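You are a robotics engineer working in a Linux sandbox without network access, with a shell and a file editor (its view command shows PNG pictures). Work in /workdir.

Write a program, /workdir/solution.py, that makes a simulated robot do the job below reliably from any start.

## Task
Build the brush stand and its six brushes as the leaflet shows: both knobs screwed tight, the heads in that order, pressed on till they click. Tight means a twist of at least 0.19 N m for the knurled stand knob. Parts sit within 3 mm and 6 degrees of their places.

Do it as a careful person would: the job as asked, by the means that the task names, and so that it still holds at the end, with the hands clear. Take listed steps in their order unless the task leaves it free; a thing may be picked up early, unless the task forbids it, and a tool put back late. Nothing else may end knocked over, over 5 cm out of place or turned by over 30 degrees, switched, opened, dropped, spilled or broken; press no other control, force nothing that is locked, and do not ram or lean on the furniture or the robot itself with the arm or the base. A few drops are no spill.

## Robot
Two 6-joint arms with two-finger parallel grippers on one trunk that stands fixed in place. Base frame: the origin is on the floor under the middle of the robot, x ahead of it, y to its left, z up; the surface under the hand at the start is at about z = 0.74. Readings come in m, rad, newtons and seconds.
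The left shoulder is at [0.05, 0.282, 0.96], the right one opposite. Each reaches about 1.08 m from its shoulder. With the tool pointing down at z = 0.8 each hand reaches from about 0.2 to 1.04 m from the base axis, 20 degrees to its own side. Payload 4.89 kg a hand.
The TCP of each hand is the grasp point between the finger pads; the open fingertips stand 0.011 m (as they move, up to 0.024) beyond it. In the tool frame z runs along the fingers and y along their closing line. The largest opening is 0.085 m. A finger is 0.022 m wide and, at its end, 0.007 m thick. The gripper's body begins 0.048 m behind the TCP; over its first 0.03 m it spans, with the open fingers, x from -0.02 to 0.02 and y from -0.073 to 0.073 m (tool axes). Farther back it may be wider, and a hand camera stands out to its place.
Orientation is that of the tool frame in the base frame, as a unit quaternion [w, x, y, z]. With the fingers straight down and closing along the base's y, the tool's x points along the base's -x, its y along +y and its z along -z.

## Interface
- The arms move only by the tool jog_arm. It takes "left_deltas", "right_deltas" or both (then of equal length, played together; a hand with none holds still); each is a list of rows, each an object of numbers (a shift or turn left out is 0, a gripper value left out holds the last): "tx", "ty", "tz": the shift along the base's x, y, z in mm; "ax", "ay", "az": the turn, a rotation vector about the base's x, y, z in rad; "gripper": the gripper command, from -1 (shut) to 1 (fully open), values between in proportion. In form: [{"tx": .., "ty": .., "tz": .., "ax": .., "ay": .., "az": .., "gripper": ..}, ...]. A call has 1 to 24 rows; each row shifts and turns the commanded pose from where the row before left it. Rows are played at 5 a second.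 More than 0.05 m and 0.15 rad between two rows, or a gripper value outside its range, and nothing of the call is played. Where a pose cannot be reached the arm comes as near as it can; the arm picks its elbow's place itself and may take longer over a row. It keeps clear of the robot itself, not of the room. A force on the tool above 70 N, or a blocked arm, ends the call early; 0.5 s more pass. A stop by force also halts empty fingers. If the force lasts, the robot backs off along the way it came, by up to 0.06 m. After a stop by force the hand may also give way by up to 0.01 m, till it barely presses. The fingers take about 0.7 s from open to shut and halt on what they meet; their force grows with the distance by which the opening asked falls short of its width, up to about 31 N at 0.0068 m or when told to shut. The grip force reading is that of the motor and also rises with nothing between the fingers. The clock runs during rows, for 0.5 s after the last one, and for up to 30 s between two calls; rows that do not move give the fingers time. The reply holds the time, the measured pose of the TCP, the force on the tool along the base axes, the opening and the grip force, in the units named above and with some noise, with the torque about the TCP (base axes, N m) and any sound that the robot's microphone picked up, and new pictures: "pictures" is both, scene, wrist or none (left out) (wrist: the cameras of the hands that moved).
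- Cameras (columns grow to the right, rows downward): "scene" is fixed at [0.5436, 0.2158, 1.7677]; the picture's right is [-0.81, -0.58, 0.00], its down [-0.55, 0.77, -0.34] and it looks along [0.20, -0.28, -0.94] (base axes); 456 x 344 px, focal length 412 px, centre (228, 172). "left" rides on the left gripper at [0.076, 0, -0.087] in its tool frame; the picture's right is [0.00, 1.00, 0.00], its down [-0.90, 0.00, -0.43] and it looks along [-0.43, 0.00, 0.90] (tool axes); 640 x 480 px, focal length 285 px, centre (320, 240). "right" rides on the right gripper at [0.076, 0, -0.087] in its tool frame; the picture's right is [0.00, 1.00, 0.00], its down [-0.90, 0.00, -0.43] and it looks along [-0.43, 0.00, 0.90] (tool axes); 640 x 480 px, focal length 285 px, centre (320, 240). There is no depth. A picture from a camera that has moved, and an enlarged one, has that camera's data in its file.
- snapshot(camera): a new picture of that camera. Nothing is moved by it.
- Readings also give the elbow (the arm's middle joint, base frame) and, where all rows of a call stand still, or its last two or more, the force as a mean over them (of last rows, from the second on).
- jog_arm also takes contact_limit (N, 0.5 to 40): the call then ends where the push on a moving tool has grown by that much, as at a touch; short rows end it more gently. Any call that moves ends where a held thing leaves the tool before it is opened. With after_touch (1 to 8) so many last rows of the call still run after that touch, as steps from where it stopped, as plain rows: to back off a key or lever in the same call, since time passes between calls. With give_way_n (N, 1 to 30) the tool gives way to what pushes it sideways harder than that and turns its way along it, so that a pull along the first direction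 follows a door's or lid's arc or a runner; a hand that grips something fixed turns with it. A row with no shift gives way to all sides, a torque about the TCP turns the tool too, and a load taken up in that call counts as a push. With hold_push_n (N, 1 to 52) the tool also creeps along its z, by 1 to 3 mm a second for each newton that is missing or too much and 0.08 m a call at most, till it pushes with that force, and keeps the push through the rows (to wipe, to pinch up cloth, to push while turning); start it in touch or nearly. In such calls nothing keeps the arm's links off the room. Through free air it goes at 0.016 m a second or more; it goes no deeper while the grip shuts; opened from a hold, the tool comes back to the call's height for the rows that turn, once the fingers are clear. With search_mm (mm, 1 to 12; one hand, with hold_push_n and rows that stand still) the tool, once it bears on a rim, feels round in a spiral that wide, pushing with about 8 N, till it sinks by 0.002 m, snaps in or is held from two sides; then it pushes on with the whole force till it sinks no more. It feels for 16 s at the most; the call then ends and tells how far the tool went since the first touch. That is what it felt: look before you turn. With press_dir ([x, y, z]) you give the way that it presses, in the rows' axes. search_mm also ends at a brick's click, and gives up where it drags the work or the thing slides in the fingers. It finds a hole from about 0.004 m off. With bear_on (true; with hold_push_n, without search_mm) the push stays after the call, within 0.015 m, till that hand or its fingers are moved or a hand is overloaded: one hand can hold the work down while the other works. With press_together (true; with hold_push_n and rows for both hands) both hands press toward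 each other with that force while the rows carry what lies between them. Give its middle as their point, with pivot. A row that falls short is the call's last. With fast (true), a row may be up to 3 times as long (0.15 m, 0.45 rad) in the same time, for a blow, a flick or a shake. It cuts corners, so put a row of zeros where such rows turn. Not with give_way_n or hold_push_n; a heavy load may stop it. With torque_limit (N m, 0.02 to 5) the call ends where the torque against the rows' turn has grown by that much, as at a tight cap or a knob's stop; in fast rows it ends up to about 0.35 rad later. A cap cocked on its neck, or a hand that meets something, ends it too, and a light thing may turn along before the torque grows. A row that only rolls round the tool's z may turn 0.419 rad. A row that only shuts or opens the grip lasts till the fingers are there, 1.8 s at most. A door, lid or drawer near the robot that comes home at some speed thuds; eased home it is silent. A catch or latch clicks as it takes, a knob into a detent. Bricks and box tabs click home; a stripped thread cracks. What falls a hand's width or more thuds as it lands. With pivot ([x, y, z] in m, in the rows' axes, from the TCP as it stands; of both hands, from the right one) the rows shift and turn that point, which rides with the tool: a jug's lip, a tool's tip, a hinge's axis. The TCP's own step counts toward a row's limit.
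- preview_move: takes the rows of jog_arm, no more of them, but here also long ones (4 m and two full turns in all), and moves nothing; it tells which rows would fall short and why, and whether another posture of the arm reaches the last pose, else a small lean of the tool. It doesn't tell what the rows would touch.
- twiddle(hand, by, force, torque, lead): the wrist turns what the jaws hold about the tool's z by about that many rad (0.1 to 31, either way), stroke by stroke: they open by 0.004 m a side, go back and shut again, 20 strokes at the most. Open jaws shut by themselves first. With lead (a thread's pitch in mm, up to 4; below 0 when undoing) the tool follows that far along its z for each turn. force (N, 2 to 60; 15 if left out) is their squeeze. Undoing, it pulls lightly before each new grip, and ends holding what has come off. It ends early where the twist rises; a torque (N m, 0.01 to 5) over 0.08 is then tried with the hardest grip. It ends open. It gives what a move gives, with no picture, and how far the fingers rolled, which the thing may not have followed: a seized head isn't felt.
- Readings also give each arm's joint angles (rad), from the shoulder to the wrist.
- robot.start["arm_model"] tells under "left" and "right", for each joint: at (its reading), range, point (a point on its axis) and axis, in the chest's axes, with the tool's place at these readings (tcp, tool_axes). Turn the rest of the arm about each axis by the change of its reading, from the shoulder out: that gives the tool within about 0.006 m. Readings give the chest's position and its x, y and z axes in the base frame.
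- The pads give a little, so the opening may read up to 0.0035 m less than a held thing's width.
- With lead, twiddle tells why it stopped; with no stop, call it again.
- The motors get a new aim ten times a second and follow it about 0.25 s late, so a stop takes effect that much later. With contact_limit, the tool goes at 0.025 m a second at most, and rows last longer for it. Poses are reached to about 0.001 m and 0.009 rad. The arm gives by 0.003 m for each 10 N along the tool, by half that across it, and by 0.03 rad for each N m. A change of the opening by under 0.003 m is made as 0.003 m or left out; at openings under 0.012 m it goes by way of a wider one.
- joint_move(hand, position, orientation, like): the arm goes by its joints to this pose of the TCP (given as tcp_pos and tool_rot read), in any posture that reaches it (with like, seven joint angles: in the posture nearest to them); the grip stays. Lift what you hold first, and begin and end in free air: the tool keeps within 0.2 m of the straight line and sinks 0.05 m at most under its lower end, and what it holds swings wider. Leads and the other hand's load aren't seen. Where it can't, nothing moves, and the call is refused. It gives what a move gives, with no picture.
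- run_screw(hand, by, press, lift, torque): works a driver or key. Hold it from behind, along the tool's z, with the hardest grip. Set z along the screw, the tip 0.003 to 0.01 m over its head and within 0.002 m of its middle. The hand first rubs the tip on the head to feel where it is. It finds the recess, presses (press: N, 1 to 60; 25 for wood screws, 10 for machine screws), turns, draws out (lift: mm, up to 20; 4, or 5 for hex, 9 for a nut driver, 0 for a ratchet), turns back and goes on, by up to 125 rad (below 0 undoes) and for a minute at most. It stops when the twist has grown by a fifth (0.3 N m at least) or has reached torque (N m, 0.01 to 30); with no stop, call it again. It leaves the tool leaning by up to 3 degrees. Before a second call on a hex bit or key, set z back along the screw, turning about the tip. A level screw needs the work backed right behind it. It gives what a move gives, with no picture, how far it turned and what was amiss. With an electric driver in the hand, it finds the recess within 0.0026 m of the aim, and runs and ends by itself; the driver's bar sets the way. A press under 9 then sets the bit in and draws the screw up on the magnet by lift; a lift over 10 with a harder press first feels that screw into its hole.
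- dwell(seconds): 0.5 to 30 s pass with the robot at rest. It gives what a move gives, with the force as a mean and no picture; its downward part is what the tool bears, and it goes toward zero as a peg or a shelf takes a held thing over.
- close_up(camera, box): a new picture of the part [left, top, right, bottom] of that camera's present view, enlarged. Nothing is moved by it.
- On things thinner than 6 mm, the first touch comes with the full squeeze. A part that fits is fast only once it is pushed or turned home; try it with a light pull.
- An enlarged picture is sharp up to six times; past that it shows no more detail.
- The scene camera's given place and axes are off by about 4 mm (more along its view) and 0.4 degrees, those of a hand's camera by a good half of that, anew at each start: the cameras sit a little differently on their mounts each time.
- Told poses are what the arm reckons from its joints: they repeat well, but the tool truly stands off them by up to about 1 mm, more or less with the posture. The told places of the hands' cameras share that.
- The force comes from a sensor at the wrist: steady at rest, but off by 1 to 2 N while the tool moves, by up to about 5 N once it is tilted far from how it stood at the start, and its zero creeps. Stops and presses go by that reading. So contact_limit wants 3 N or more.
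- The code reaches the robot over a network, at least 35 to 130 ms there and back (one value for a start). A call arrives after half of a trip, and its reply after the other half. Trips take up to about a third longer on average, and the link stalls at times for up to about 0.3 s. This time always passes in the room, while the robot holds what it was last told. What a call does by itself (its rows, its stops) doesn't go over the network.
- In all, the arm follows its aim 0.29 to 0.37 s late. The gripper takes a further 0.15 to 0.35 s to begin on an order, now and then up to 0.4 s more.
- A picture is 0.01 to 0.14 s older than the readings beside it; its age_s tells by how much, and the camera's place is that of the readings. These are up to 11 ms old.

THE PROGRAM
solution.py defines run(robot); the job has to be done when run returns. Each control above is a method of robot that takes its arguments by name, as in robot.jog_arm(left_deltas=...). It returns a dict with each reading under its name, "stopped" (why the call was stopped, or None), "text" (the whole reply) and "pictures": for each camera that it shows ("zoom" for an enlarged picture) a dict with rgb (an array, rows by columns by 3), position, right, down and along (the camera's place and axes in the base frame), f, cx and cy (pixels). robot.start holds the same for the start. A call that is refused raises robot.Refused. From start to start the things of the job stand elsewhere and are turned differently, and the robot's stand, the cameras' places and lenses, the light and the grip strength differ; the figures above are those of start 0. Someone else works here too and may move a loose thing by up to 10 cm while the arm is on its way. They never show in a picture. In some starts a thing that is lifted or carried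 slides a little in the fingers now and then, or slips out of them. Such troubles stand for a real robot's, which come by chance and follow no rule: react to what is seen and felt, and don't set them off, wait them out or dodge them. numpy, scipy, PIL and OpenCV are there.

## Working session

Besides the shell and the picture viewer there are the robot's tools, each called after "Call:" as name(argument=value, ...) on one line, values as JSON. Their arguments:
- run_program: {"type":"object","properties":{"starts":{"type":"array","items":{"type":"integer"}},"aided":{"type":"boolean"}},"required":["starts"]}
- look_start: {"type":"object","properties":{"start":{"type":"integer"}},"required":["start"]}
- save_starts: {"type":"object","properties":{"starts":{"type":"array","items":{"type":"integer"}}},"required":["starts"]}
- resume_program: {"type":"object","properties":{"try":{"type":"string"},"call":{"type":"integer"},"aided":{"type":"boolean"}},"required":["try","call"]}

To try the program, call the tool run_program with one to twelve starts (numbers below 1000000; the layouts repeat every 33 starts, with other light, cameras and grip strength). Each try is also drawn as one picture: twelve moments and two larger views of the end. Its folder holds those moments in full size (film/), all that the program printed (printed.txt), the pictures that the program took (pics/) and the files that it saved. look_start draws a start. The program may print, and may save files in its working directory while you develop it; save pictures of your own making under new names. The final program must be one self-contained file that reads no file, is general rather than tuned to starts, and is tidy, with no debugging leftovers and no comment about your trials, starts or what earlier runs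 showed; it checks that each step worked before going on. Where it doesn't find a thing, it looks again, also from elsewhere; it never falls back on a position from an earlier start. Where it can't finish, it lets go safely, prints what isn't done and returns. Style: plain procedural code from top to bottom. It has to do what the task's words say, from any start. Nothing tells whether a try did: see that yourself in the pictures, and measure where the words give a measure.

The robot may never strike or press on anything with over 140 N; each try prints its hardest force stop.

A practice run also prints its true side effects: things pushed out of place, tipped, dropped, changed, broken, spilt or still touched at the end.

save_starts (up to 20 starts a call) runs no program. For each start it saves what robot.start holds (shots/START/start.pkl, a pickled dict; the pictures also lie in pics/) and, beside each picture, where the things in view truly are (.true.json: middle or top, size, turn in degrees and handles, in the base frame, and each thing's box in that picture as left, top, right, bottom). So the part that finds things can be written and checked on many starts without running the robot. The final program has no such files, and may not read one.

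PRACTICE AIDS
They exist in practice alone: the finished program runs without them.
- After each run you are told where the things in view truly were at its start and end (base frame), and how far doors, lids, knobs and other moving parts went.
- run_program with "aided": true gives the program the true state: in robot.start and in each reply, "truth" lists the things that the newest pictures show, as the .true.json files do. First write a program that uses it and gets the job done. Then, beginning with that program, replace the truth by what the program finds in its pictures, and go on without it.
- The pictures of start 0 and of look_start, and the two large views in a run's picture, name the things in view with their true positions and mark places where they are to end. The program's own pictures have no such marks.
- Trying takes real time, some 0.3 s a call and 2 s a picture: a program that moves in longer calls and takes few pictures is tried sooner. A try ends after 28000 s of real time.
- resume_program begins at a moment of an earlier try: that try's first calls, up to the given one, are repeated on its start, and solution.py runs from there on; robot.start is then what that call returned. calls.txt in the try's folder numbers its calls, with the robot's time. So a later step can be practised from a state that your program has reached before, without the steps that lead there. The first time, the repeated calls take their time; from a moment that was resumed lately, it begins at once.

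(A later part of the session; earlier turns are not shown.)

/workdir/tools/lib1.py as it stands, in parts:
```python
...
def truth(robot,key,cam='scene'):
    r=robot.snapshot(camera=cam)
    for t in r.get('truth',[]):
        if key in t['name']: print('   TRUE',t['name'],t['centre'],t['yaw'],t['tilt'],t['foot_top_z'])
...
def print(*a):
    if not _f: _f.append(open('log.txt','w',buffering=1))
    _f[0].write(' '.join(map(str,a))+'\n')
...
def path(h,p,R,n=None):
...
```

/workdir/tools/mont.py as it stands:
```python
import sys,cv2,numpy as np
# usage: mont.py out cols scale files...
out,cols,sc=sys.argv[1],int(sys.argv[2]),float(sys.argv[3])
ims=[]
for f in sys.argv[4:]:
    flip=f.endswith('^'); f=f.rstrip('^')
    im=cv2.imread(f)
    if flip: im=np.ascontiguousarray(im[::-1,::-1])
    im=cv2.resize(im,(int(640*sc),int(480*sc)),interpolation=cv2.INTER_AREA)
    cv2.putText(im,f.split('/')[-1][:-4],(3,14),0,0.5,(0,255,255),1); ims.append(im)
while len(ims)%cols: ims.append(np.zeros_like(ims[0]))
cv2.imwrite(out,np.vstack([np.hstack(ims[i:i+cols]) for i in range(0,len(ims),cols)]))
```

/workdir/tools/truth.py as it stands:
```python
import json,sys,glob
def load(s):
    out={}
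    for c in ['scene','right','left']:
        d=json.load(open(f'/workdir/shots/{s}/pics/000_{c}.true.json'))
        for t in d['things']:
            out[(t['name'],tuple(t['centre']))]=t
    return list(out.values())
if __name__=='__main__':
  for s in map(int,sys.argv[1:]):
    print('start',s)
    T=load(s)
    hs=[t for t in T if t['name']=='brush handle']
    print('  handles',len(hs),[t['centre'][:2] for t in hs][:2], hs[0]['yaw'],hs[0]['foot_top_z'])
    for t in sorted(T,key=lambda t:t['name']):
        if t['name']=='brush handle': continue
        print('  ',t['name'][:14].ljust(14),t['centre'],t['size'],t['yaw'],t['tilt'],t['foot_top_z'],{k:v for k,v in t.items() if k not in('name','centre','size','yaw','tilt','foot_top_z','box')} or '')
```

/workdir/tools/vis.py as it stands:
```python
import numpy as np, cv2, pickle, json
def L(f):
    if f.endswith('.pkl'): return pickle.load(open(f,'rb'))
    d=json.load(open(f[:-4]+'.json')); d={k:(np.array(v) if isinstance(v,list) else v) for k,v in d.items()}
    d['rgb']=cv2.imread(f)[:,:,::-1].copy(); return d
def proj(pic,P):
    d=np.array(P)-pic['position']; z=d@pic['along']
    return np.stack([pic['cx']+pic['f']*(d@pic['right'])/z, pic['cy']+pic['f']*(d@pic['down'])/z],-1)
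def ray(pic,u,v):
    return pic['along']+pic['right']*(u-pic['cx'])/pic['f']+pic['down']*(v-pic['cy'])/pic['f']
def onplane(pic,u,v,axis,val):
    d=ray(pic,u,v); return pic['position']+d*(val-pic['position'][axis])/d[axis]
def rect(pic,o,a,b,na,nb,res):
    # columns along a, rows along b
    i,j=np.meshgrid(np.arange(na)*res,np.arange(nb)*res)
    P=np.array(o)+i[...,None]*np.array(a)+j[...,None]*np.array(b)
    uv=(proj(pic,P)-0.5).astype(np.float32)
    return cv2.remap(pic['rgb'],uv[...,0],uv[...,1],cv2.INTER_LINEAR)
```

View /workdir/v/m.png

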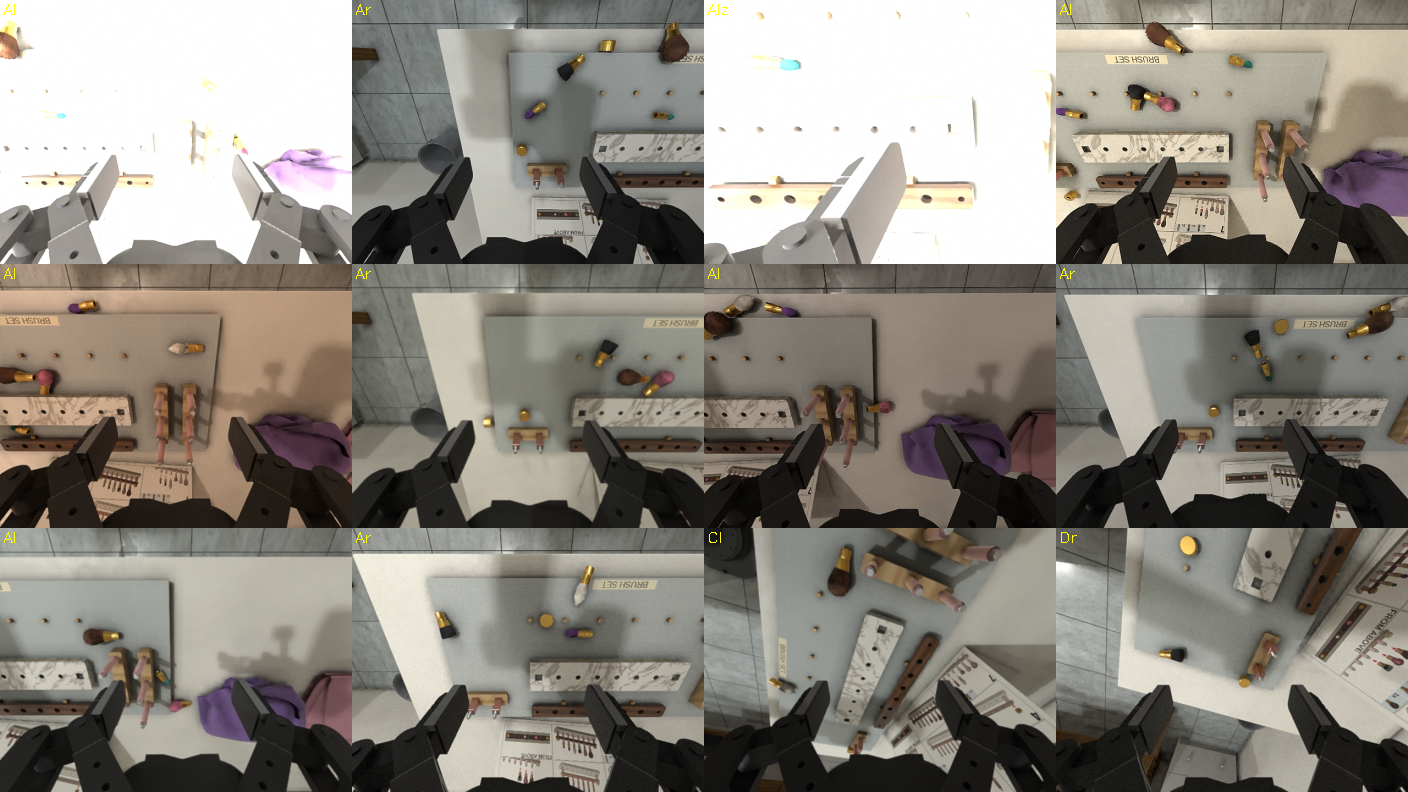

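```bash
cd /workdir
cat > /tmp/a.py <<'E'
import sys; sys.path.insert(0,'tools')
from vis import *
from truth import load
T={t['name'][:4]:t for t in load(20)}
print({k:(t['centre'],t['tilt']) for k,t in T.items() if 'head' in t['name']})
ims=[]
for k,zs,Ln,tl in (('powd',0.758,70,79),('blus',0.758,63,82),('buff',0.74,51,82),('high',0.758,67,85),('blen',0.758,53,90),('conc',0.74,42,92)):
    pic=L(f'runs/006_start20/{k}.pkl'); hsv=cv2.cvtColor(pic['rgb'],cv2.COLOR_RGB2HSV)
    m=(hsv[...,0]>16)&(hsv[...,0]<30)&(hsv[...,1]>150)
    m=cv2.morphologyEx(m.astype(np.uint8),cv2.MORPH_CLOSE,np.ones((15,15)))
    n,lab,st,ce=cv2.connectedComponentsWithStats(m); j=1+np.argmax(st[1:,4])
    ends={'powd':((90,218),(570,262)),'blus':((255,412),(400,65)),'buff':((352,420),(275,55)),'high':((500,405),(165,75)),'blen':((138,298),(483,205)),'conc':((288,382),(385,112))}[k]
    z0=zs+0.0077; z1=z0+Ln/1000*np.cos(np.radians(tl))
    A=onplane(pic,*ends[0],2,z0); B=onplane(pic,*ends[1],2,z1); a=(B-A)/np.linalg.norm(B-A)
    b=np.cross(a,pic['position']-A); b/=np.linalg.norm(b)
    im=rect(pic,A-0.005*a-0.022*b,a,b,640,352,0.000125)[:,:,::-1].copy()
    for i in range(0,80,5):
        cv2.line(im,(i*8,0),(i*8,352),(0,255,0) if i%10==5 else (0,110,0),1) if i%10==5 else None; cv2.putText(im,str(i-5),(i*8+2,12),0,0.4,(0,255,255),1)
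    for i in range(-20,21,5): cv2.line(im,(0,176+i*8),(640,176+i*8),(255,255,0) if i==0 else (120,120,0),1)
    print(k,np.linalg.norm(B-A),(A+B)/2); ims.append(im)
cv2.imwrite('v/m.png',np.vstack([np.hstack(ims[i:i+2]) for i in (0,2,4)]))
E
python3 /tmp/a.py
```

```text
{'powd': ([0.641, 0.339, 0.773], 79), 'blus': ([0.912, 0.313, 0.77], 82), 'buff': ([0.798, -0.388, 0.752], 82), 'high': ([0.643, 0.399, 0.769], 84), 'blen': ([0.771, -0.216, 0.766], 90)}
powd 0.07160220048583768 [0.64089981 0.34002252 0.77237831]
blus 0.06879297740099784 [0.91363967 0.31300791 0.77008395]
buff 0.05379396002418447 [ 0.79801844 -0.38859518  0.75124891]
high 0.06825006328537506 [0.64393457 0.40187321 0.76861972]
blen 0.05182057960802258 [ 0.77185626 -0.21742057  0.7657    ]
conc 0.04834232238878257 [0.99887957 0.4992881  0.74696711]
```

View /workdir/v/m.png

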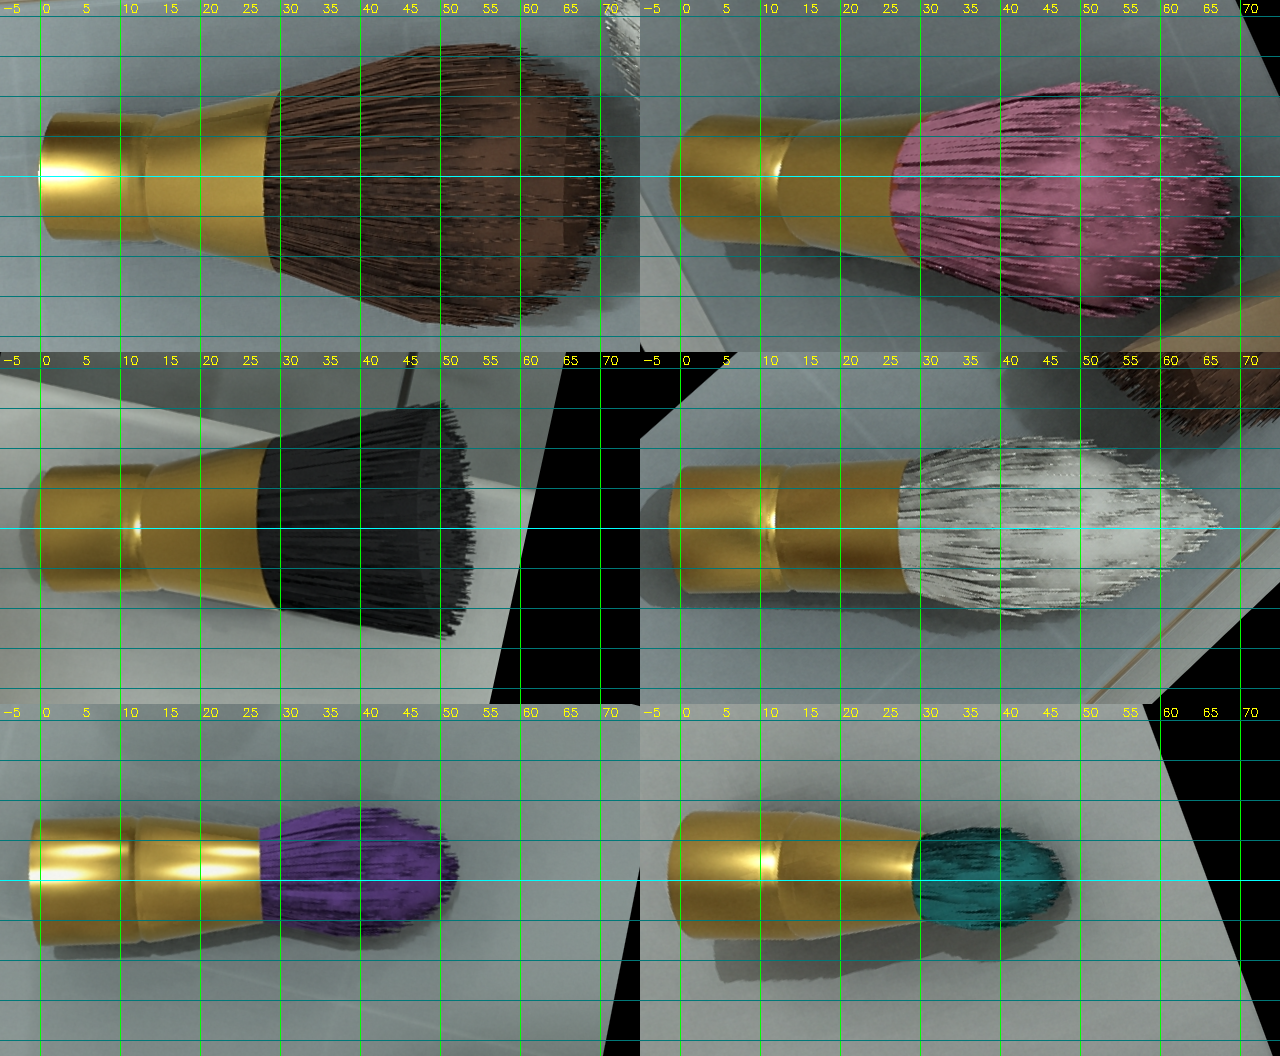

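```bash
cd /workdir; python3 - <<'E'
import sys,pickle; sys.path.insert(0,'tools')
from vis import *
p=L('runs/013_start7/Alz.pkl'); print({k:v for k,v in p.items() if k!='rgb'}); print(repr(p['right']))
t=pickle.load(open('runs/013_start7/truth.pk','rb')); print(type(t), len(t)); print(t[0] if isinstance(t,list) else list(t.items())[:2])
E
ls runs/013_start7/pics | head -5; cat runs/013_start7/pics/$(ls runs/013_start7/pics | grep zoom | grep json | head -1); python3 tools/mont.py v/m.png 8 0.28 runs/013_start{5,13,22,30,1}/p[AC]*.png
```

```text
{'position': array([0.6239, 0.2795, 1.0877]), 'right': array([ 0.0023,  1.    , -0.001 ]), 'down': array([ 0.9023, -0.0017,  0.4311]), 'along': array([ 0.4311, -0.0019, -0.9023]), 'f': 569.2, 'cx': 571.0, 'cy': 176.6, 'age_s': 0.048, 'tool': (array([0.6999, 0.2791, 0.9999]), array([[-1.,  0.,  0.],
       [ 0.,  1.,  0.],
       [ 0.,  0., -1.]]))}
array([ 0.0023,  1.    , -0.001 ])
<class 'dict'> 8
[('Al', [{'name': 'brush rail', 'centre': [0.921, 0.05, 0.772], 'size': [0.34, 0.036, 0.008], 'yaw': -90.0, 'tilt': 0, 'foot_top_z': [0.768, 0.776]}, {'name': 'square stand post', 'centre': [0.886, -0.202, 0.794], 'size': [0.016, 0.016, 0.073], 'yaw': -90.0, 'tilt': 0, 'foot_top_z': [0.758, 0.831]}, {'name': 'square stand post', 'centre': [0.886, -0.258, 0.794], 'size': [0.016, 0.016, 0.073], 'yaw': -90.0, 'tilt': 0, 'foot_top_z': [0.758, 0.831]}, {'name': 'brush handle', 'centre': [0.766, 0.36, 0.81], 'size': [0.014, 0.014, 0.105], 'yaw': -90.0, 'tilt': 0, 'foot_top_z': [0.758, 0.863]}, {'name': 'brush handle', 'centre': [0.766, 0.3, 0.81], 'size': [0.014, 0.014, 0.105], 'yaw': -90.0, 'tilt': 0, 'foot_top_z': [0.758, 0.863]}, {'name': 'brush handle', 'centre': [0.826, 0.36, 0.81], 'size': [0.014, 0.014, 0.105], 'yaw': -90.0, 'tilt':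 0, 'foot_top_z': [0.758, 0.863]}, {'name': 'brush handle', 'centre': [0.826, 0.3, 0.81], 'size': [0.014, 0.014, 0.105], 'yaw': -90.0, 'tilt': 0, 'foot_top_z': [0.758, 0.863]}, {'name': 'brush handle', 'centre': [0.886, 0.36, 0.81], 'size': [0.014, 0.014, 0.105], 'yaw': -90.0, 'tilt': 0, 'foot_top_z': [0.758, 0.863]}, {'name': 'brush handle', 'centre': [0.886, 0.3, 0.81], 'size': [0.014, 0.014, 0.105], 'yaw': -90.0, 'tilt': 0, 'foot_top_z': [0.758, 0.863]}, {'name': 'knurled stand knob', 'centre': [0.964, -0.332, 0.753], 'size': [0.026, 0.026, 0.018], 'yaw': -142.0, 'tilt': 87, 'foot_top_z': [0.736, 0.77]}, {'name': 'knurled stand knob', 'centre': [0.663, -0.24, 0.767], 'size': [0.026, 0.026, 0.018], 'yaw': 75.0, 'tilt': 0, 'foot_top_z': [0.758, 0.776]}, {'name': 'powder brush head', 'centre': [0.643, 0.154, 0.772], 'size': [0.036, 0.036, 0.07], 'yaw': -160.0, 'tilt': 78, 'foot_top_z': [0.747, 0.797]}, {'name': 'blusher brush head', 'centre': [0.745, 0.045, 0.77], 'size': [0.03, 0.03, 0.063], 'yaw': -66.0, 'tilt': 82, 'foot_top_z': [0.751, 0.789]}, {'name': 'buffing brush head', 'centre': [0.848, -0.212, 0.77], 'size': [0.03, 0.03, 0.051], 'yaw': 60.0, 'tilt': 82, 'foot_top_z': [0.751, 0.788]}, {'name': 'highlighter brush head', 'centre': [0.671, 0.344, 0.769], 'size': [0.023, 0.023, 0.067], 'yaw': 25.0, 'tilt': 85, 'foot_top_z': [0.754, 0.783]}, {'name': 'blending brush head', 'centre': [0.676, 0.069, 0.766], 'size': [0.016, 0.016, 0.053], 'yaw': 17.0, 'tilt': 90, 'foot_top_z': [0.758, 0.774]}]), ('Ar', [{'name': 'brush rail', 'centre': [0.921, 0.05, 0.772], 'size': [0.34, 0.036, 0.008], 'yaw': -90.0, 'tilt': 0, 'foot_top_z': [0.768, 0.776]}, {'name': 'square stand post', 'centre': [0.886, -0.202, 0.794], 'size': [0.016, 0.016, 0.073], 'yaw': -90.0, 'tilt': 0, 'foot_top_z':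 [0.758, 0.831]}, {'name': 'square stand post', 'centre': [0.886, -0.258, 0.794], 'size': [0.016, 0.016, 0.073], 'yaw': -90.0, 'tilt': 0, 'foot_top_z': [0.758, 0.831]}, {'name': 'brush handle', 'centre': [0.766, 0.36, 0.81], 'size': [0.014, 0.014, 0.105], 'yaw': -90.0, 'tilt': 0, 'foot_top_z': [0.758, 0.863]}, {'name': 'brush handle', 'centre': [0.766, 0.3, 0.81], 'size': [0.014, 0.014, 0.105], 'yaw': -90.0, 'tilt': 0, 'foot_top_z': [0.758, 0.863]}, {'name': 'brush handle', 'centre': [0.826, 0.36, 0.81], 'size': [0.014, 0.014, 0.105], 'yaw': -90.0, 'tilt': 0, 'foot_top_z': [0.758, 0.863]}, {'name': 'brush handle', 'centre': [0.826, 0.3, 0.81], 'size': [0.014, 0.014, 0.105], 'yaw': -90.0, 'tilt': 0, 'foot_top_z': [0.758, 0.863]}, {'name': 'brush handle', 'centre': [0.886, 0.36, 0.81], 'size': [0.014, 0.014, 0.105], 'yaw': -90.0, 'tilt': 0, 'foot_top_z': [0.758, 0.863]}, {'name': 'brush handle', 'centre': [0.886, 0.3, 0.81], 'size': [0.014, 0.014, 0.105], 'yaw': -90.0, 'tilt': 0, 'foot_top_z': [0.758, 0.863]}, {'name': 'knurled stand knob', 'centre': [0.964, -0.332, 0.753], 'size': [0.026, 0.026, 0.018], 'yaw': -142.0, 'tilt': 87, 'foot_top_z': [0.736, 0.77]}, {'name': 'knurled stand knob', 'centre': [0.663, -0.24, 0.767], 'size': [0.026, 0.026, 0.018], 'yaw': 75.0, 'tilt': 0, 'foot_top_z': [0.758, 0.776]}, {'name': 'powder brush head', 'centre': [0.643, 0.154, 0.772], 'size': [0.036, 0.036, 0.07], 'yaw': -160.0, 'tilt': 78, 'foot_top_z': [0.747, 0.797]}, {'name': 'blusher brush head', 'centre': [0.745, 0.045, 0.77], 'size': [0.03, 0.03, 0.063], 'yaw': -66.0, 'tilt': 82, 'foot_top_z': [0.751, 0.789]}, {'name': 'buffing brush head', 'centre': [0.848, -0.212, 0.77], 'size': [0.03, 0.03, 0.051], 'yaw': 60.0, 'tilt': 82, 'foot_top_z': [0.751, 0.788]}, {'name': 'highlighter brush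 head', 'centre': [0.671, 0.344, 0.769], 'size': [0.023, 0.023, 0.067], 'yaw': 25.0, 'tilt': 85, 'foot_top_z': [0.754, 0.783]}, {'name': 'blending brush head', 'centre': [0.676, 0.069, 0.766], 'size': [0.016, 0.016, 0.053], 'yaw': 17.0, 'tilt': 90, 'foot_top_z': [0.758, 0.774]}])]
000_left.json
000_left.png
000_right.json
000_right.png
000_scene.json
{"position": [0.6239, 0.2795, 1.0877], "right": [0.0023, 1.0, -0.001], "down": [0.9023, -0.0017, 0.4311], "along": [0.4311, -0.0019, -0.9023], "f": 569.2, "cx": 571.0, "cy": 176.6, "age_s": 0.048}
```

View /workdir/v/m.png

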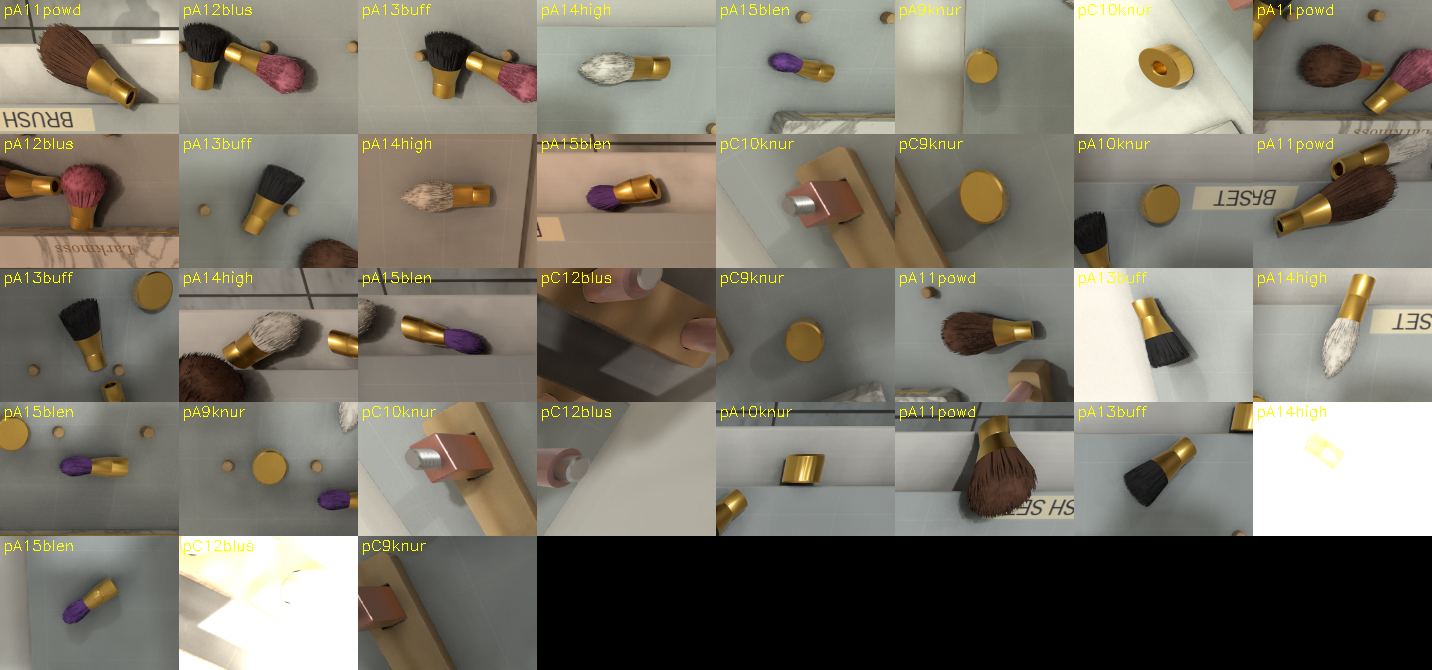

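```bash
cd /workdir; cat > /tmp/col.py <<'E'
import sys,pickle,glob,os; sys.path.insert(0,'tools')
from vis import *
from truth import load
np.set_printoptions(precision=2,suppress=True,linewidth=150)
def samp(pic,P):
    u=proj(pic,P); ok=(u[:,0]>1)&(u[:,0]<639)&(u[:,1]>1)&(u[:,1]<(275 if pic['f']<300 else 479))
    u=u[ok].astype(int); return pic['rgb'][u[:,1],u[:,0]].astype(np.float32)
def hsv(c): return cv2.cvtColor(c[None].astype(np.float32),cv2.COLOR_RGB2HSV)[0]
D={}
sets=[]
for s in (5,7,13,22,30):
    for h in 'lr':
        fs=[f for f in glob.glob(f'runs/013_start{s}/*.pkl')]; ps=[L(f) for f in fs]
        sets.append((s,[p for p in ps if (p['position'][1]>[t for t in load(s) if 'rail' in t['name']][0]['centre'][1])==(h=='l')]))
for s in os.listdir('shots'):
    for h in ('left','right'):
        if (s,h)!=('1','left'): sets.append((int(s),[L(f'shots/{s}/pics/000_{h}.png')]))
rng=np.random.default_rng(0)
for s,pics in sets:
    T=load(s); y0=[t for t in T if 'rail' in t['name']][0]['centre'][1]
    P=np.array([[x,y0+y,0.778] for x in (0.788,0.795,0.802,0.83,0.84) for y in np.linspace(-0.14,0.14,40)])
    w=np.vstack([samp(p,P) for p in pics])
    if len(w)<30: continue
    white=np.percentile(w,70,axis=0)
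    def add(k,P,pic):
        c=samp(pic,np.array(P))
        if len(c)>3: D.setdefault(k+('z' if pic['f']>1000 else ''),[]).append(hsv(c/white)[rng.integers(0,len(c),10)])
    for pic in pics:
        j=lambda r,n=20: rng.uniform(-r,r,(n,3))
        add('mat',[0.74,y0,0.758]+j(1)*[0.02,0.3,0],pic); add('table',[0.59,y0,0.74]+j(1)*[0.015,0.3,0],pic)
        add('rack',[0.886,y0-0.28,0.771]+j(1)*[0.008,0.008,0],pic); add('rack',[0.742,y0+0.25,0.79]+j(1)*[0.004,0.008,0],pic)
        add('rail',[0.909,y0,0.776]+j(1)*[0.002,0.15,0],pic)
        for t in T:
            c=np.array(t['centre']); n=t['name']
            if 'knob' in n: add('knob',c+j(0.006),pic)
            if 'post' in n: add('post',c+[0,0,0.003]+j(1)*[0.003,0.003,0.012],pic)
            if 'handle' in n: add('handle',c+[0,0,0.015]+j(1)*[0.002,0.002,0.02],pic)
            if 'head' in n and 75<t['tilt']<95:
                Ln=t['size'][2]; tl=np.radians(t['tilt']); best=(0,None)
                for a in np.radians(np.arange(0,360,10)):
                    ax=np.array([np.cos(a)*np.sin(tl),np.sin(a)*np.sin(tl),np.cos(tl)]); q=samp(pic,c+np.linspace(-Ln/2+0.003,-Ln/2+0.024,12)[:,None]*ax)
                    if len(q)==12:
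                        q=hsv(q/white); sc=np.mean((abs(q[:,0]-41)<10)*q[:,1])
                        if sc>best[0]: best=(sc,ax)
                if best[0]>0.4:
                    ax=best[1]; add('ferrule',c+np.linspace(-Ln/2+0.004,-Ln/2+0.023,20)[:,None]*ax+j(0.004),pic)
                    add(n[:4],c+np.linspace(-Ln/2+0.035,Ln/2-0.007,20)[:,None]*ax+j(0.003),pic)
for k in sorted(D):
    v=np.vstack(D[k]); h0=np.degrees(np.angle(np.sum(v[:,1]*np.exp(1j*np.radians(v[:,0])))))
    v[:,0]=(v[:,0]-h0+180)%360-180+h0; q=[5,20,50,80,95]
    print(k.ljust(9),len(v),'H',np.percentile(v[:,0],q).round(),'S',np.percentile(v[:,1],q),'V',np.percentile(v[:,2],q))
E
python3 /tmp/col.py; python3 - <<'E'
import sys; sys.path.insert(0,'/workdir/tools')
from vis import *
np.set_printoptions(precision=4,suppress=True)
for s in (5,7):
  for v in 'ABCD':
    p=L(f'/workdir/runs/013_start{s}/{v}lz.pkl'); t,R=p['tool']; print(s,v,R.T@(p['position']-t),R.T@p['right'],R.T@p['along'],p['f'])
E
```

```text
blen      350 H [-120.  -94.  -92.  -89.  -51.] S [0.05 0.4  0.52 0.54 0.59] V [0.23 0.38 0.52 0.62 0.76]
blenz     50 H [-95. -93. -91. -88. -37.] S [0.16 0.49 0.52 0.55 0.56] V [0.13 0.35 0.57 0.63 0.72]
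blus      260 H [-24. -21. -19. -17. -14.] S [0.37 0.4  0.42 0.44 0.47] V [0.53 0.6  0.72 0.84 1.  ]
blusz     40 H [-21. -21. -19. -16. -13.] S [0.37 0.4  0.41 0.44 0.48] V [0.48 0.65 0.72 0.77 0.9 ]
buff      330 H [-162. -131.  -77.   43.  149.] S [0.02 0.04 0.07 0.12 0.37] V [0.06 0.1  0.16 0.23 0.28]
buffz     60 H [-164. -138.  -82.    6.   59.] S [0.03 0.05 0.07 0.09 0.12] V [0.1  0.13 0.17 0.25 0.32]
ferrule   1550 H [34. 37. 40. 41. 44.] S [0.27 0.54 0.64 0.69 0.81] V [0.36 0.54 0.67 0.83 1.15]
ferrulez  260 H [34. 38. 40. 42. 48.] S [0.09 0.59 0.64 0.68 0.76] V [0.33 0.56 0.67 0.82 1.19]
handle    1820 H [-25.  -6.   1.   8.  18.] S [0.06 0.19 0.22 0.26 0.32] V [0.43 0.63 0.71 0.82 0.92]
handlez   30 H [-8.  2.  9. 12. 15.] S [0.22 0.22 0.29 0.32 0.35] V [0.49 0.56 0.66 0.67 0.74]
high      290 H [ -2.  31.  44.  62. 148.] S [0.01 0.02 0.04 0.07 0.1 ] V [0.56 0.69 0.87 0.97 1.07]
highz     60 H [ 33.  40.  52.  78. 198.] S [0.01 0.02 0.03 0.05 0.1 ] V [0.64 0.77 0.97 1.1  1.22]
knob      570 H [37. 39. 41. 42. 44.] S [0.47 0.61 0.63 0.65 0.71] V [0.41 0.67 0.85 0.98 1.19]
knobz     90 H [36. 40. 41. 42. 43.] S [0.6  0.62 0.63 0.65 0.94] V [0.77 0.82 0.87 0.93 1.02]
mat       830 H [-321. -186. -161. -154. -146.] S [0.03 0.05 0.06 0.08 0.34] V [0.29 0.62 0.78 0.86 0.94]
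matz      90 H [-153. -102.  179.  194.  201.] S [0.03 0.05 0.06 0.09 0.58] V [0.35 0.59 0.71 0.82 0.88]
post      500 H [-101.    8.   12.   17.   22.] S [0.04 0.22 0.37 0.44 0.54] V [0.45 0.5  0.57 0.73 1.01]
postz     30 H [-133.    7.   10.   15.   28.] S [0.1  0.25 0.38 0.41 0.53] V [0.56 0.61 0.72 0.86 1.61]
powd      240 H [15. 18. 20. 22. 39.] S [0.4  0.43 0.47 0.54 0.64] V [0.18 0.23 0.32 0.4  0.65]
powdz     40 H [15. 18. 20. 32. 42.] S [0.02 0.4  0.47 0.64 0.83] V [0.16 0.25 0.34 0.55 0.83]
rack      710 H [ 32.  34.  36. 199. 210.] S [0.03 0.05 0.36 0.41 0.44] V [0.43 0.52 0.64 0.74 0.84]
rackz     50 H [ 33.  34.  35.  37. 198.] S [0.05 0.32 0.36 0.42 0.43] V [0.6  0.68 0.77 0.82 0.85]
rail      700 H [17. 21. 24. 26. 28.] S [0.23 0.36 0.44 0.52 0.58] V [0.3  0.34 0.4  0.46 0.49]
table     500 H [ 23. 105. 197. 221. 250.] S [0.   0.01 0.02 0.04 0.08] V [0.47 0.86 0.99 1.08 1.16]
tablez    40 H [-131.   33.   64.  208.  208.] S [0.01 0.01 0.03 0.63 0.76] V [0.28 0.39 0.93 1.07 1.13]
5 A [ 0.0759 -0.0003 -0.0878] [-0.0001  1.     -0.0006] [-0.4311  0.0006  0.9023] 569.2
5 B [ 0.0745 -0.     -0.0871] [-0.0003  1.     -0.0014] [-0.4301  0.0012  0.9028] 569.2
5 C [ 0.0755  0.0006 -0.0869] [-0.0022  1.0001  0.0004] [-0.4303 -0.0013  0.9026] 569.2
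5 D [ 0.0759  0.0001 -0.0883] [0.0017 1.     0.002 ] [-0.431  -0.001   0.9024] 569.2
7 A [ 0.076   0.0004 -0.0878] [-0.0023  1.      0.001 ] [-0.4311 -0.0019  0.9023] 569.2
7 B [ 0.0763  0.0001 -0.0872] [-0.0011  1.      0.0011] [-0.4306 -0.0014  0.9025] 569.2
7 C [ 0.0758 -0.0003 -0.0881] [-0.0001  1.      0.0013] [-0.43   -0.0012  0.9028] 569.2
7 D [ 0.0755  0.0006 -0.0877] [-0.0045  1.     -0.0005] [-0.429  -0.0015  0.9033] 569.2
```

```bash
cd /workdir
mkdir -p src; cat > /tmp/a.py <<'E'
import sys; sys.path.insert(0,'tools')
from vis import *
def grid(pic,y0,z,x0,x1,ya,yb,res=0.0005):
    nx,ny=int((x1-x0)/res/1000),int((yb-ya)/res/1000)
    im=rect(pic,[0.816+x0/1000,y0+ya/1000,z],[0,1,0],[1,0,0],ny,nx,res)[:,:,::-1].copy()
    for x in range(x0,x1,20):
        v=int((x-x0)/1000/res); cv2.line(im,(0,v),(ny,v),(0,160,0),1); cv2.putText(im,str(x),(2,v+12),0,0.4,(0,255,255),1)
    for y in range(ya,yb,20):
        v=int((y-ya)/1000/res); cv2.line(im,(v,0),(v,nx),(0,160,0),1); cv2.putText(im,str(y),(v+2,nx-4),0,0.35,(0,255,255),1)
    return im
a=grid(L('runs/013_start7/Cl.pkl'),0.05,0.79,-100,120,200,360)
b=grid(L('runs/013_start7/Br.pkl'),0.05,0.771,-60,160,-360,-200)
c=grid(L('runs/013_start7/Cl.pkl'),0.05,0.768,-60,160,-20,200)
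d=grid(L('runs/013_start7/Bl.pkl'),0.05,0.74,120,340,120,280)
cv2.imwrite('v/m.png',np.hstack([a,b,c,d]))
p=L('runs/013_start7/Bl.pkl'); q=L('runs/013_start7/Br.pkl'); s=L('start0/pics/000_scene.png')
print(onplane(p,291,206,2,0.74),onplane(q,393,235,2,0.74))
E
python3 /tmp/a.py; grep -l leaflet shots/0/pics/*.json; python3 -c "
import json,glob
for f in glob.glob('/workdir/shots/*/pics/*.true.json'):
    for t in json.load(open(f))['things']: print(t['name'])" | sort | uniq -c
```

```text
[0.97881834 0.29125739 0.74      ] [ 1.03347909 -0.1238682   0.74      ]
    159 blending brush head
    159 blusher brush head
    954 brush handle
    159 brush rail
    159 buffing brush head
    159 highlighter brush head
    318 knurled stand knob
    159 powder brush head
    318 square stand post
```

View /workdir/v/m.png

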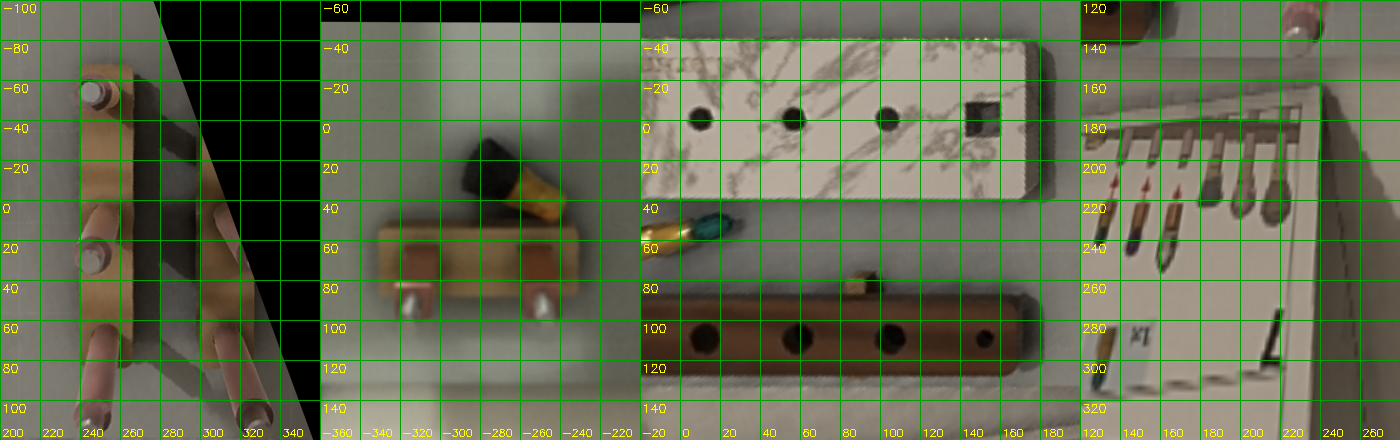

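```bash
cd /workdir; cat > /tmp/a.py <<'E'
import sys; sys.path.insert(0,'tools')
from vis import *
from truth import load
ims=[]
for s in (0,2,6,7,11,17,26,205):
    y0=[t for t in load(s) if 'rail' in t['name']][0]['centre'][1]
    pic=L(f'shots/{s}/pics/000_scene.png'); im=rect(pic,[0.55,y0-0.6,0.74],[0,1,0],[1,0,0],350,260,0.0035)[:,:,::-1].copy()
    for y in (-.2,0,.2): cv2.line(im,(int((y+.6)/.0035),0),(int((y+.6)/.0035),260),(0,200,0),1)
    cv2.line(im,(0,int(.45/.0035)),(350,int(.45/.0035)),(0,200,0),1); ims.append(im)
cv2.imwrite('v/m.png',np.vstack([np.hstack(ims[:4]),np.hstack(ims[4:])]))
E
python3 /tmp/a.py; python3 tools/mont.py v/m2.png 2 0.9 runs/018_start3/rail_pre.png runs/013_start7/Dl.png
```

```text
(no output)
```

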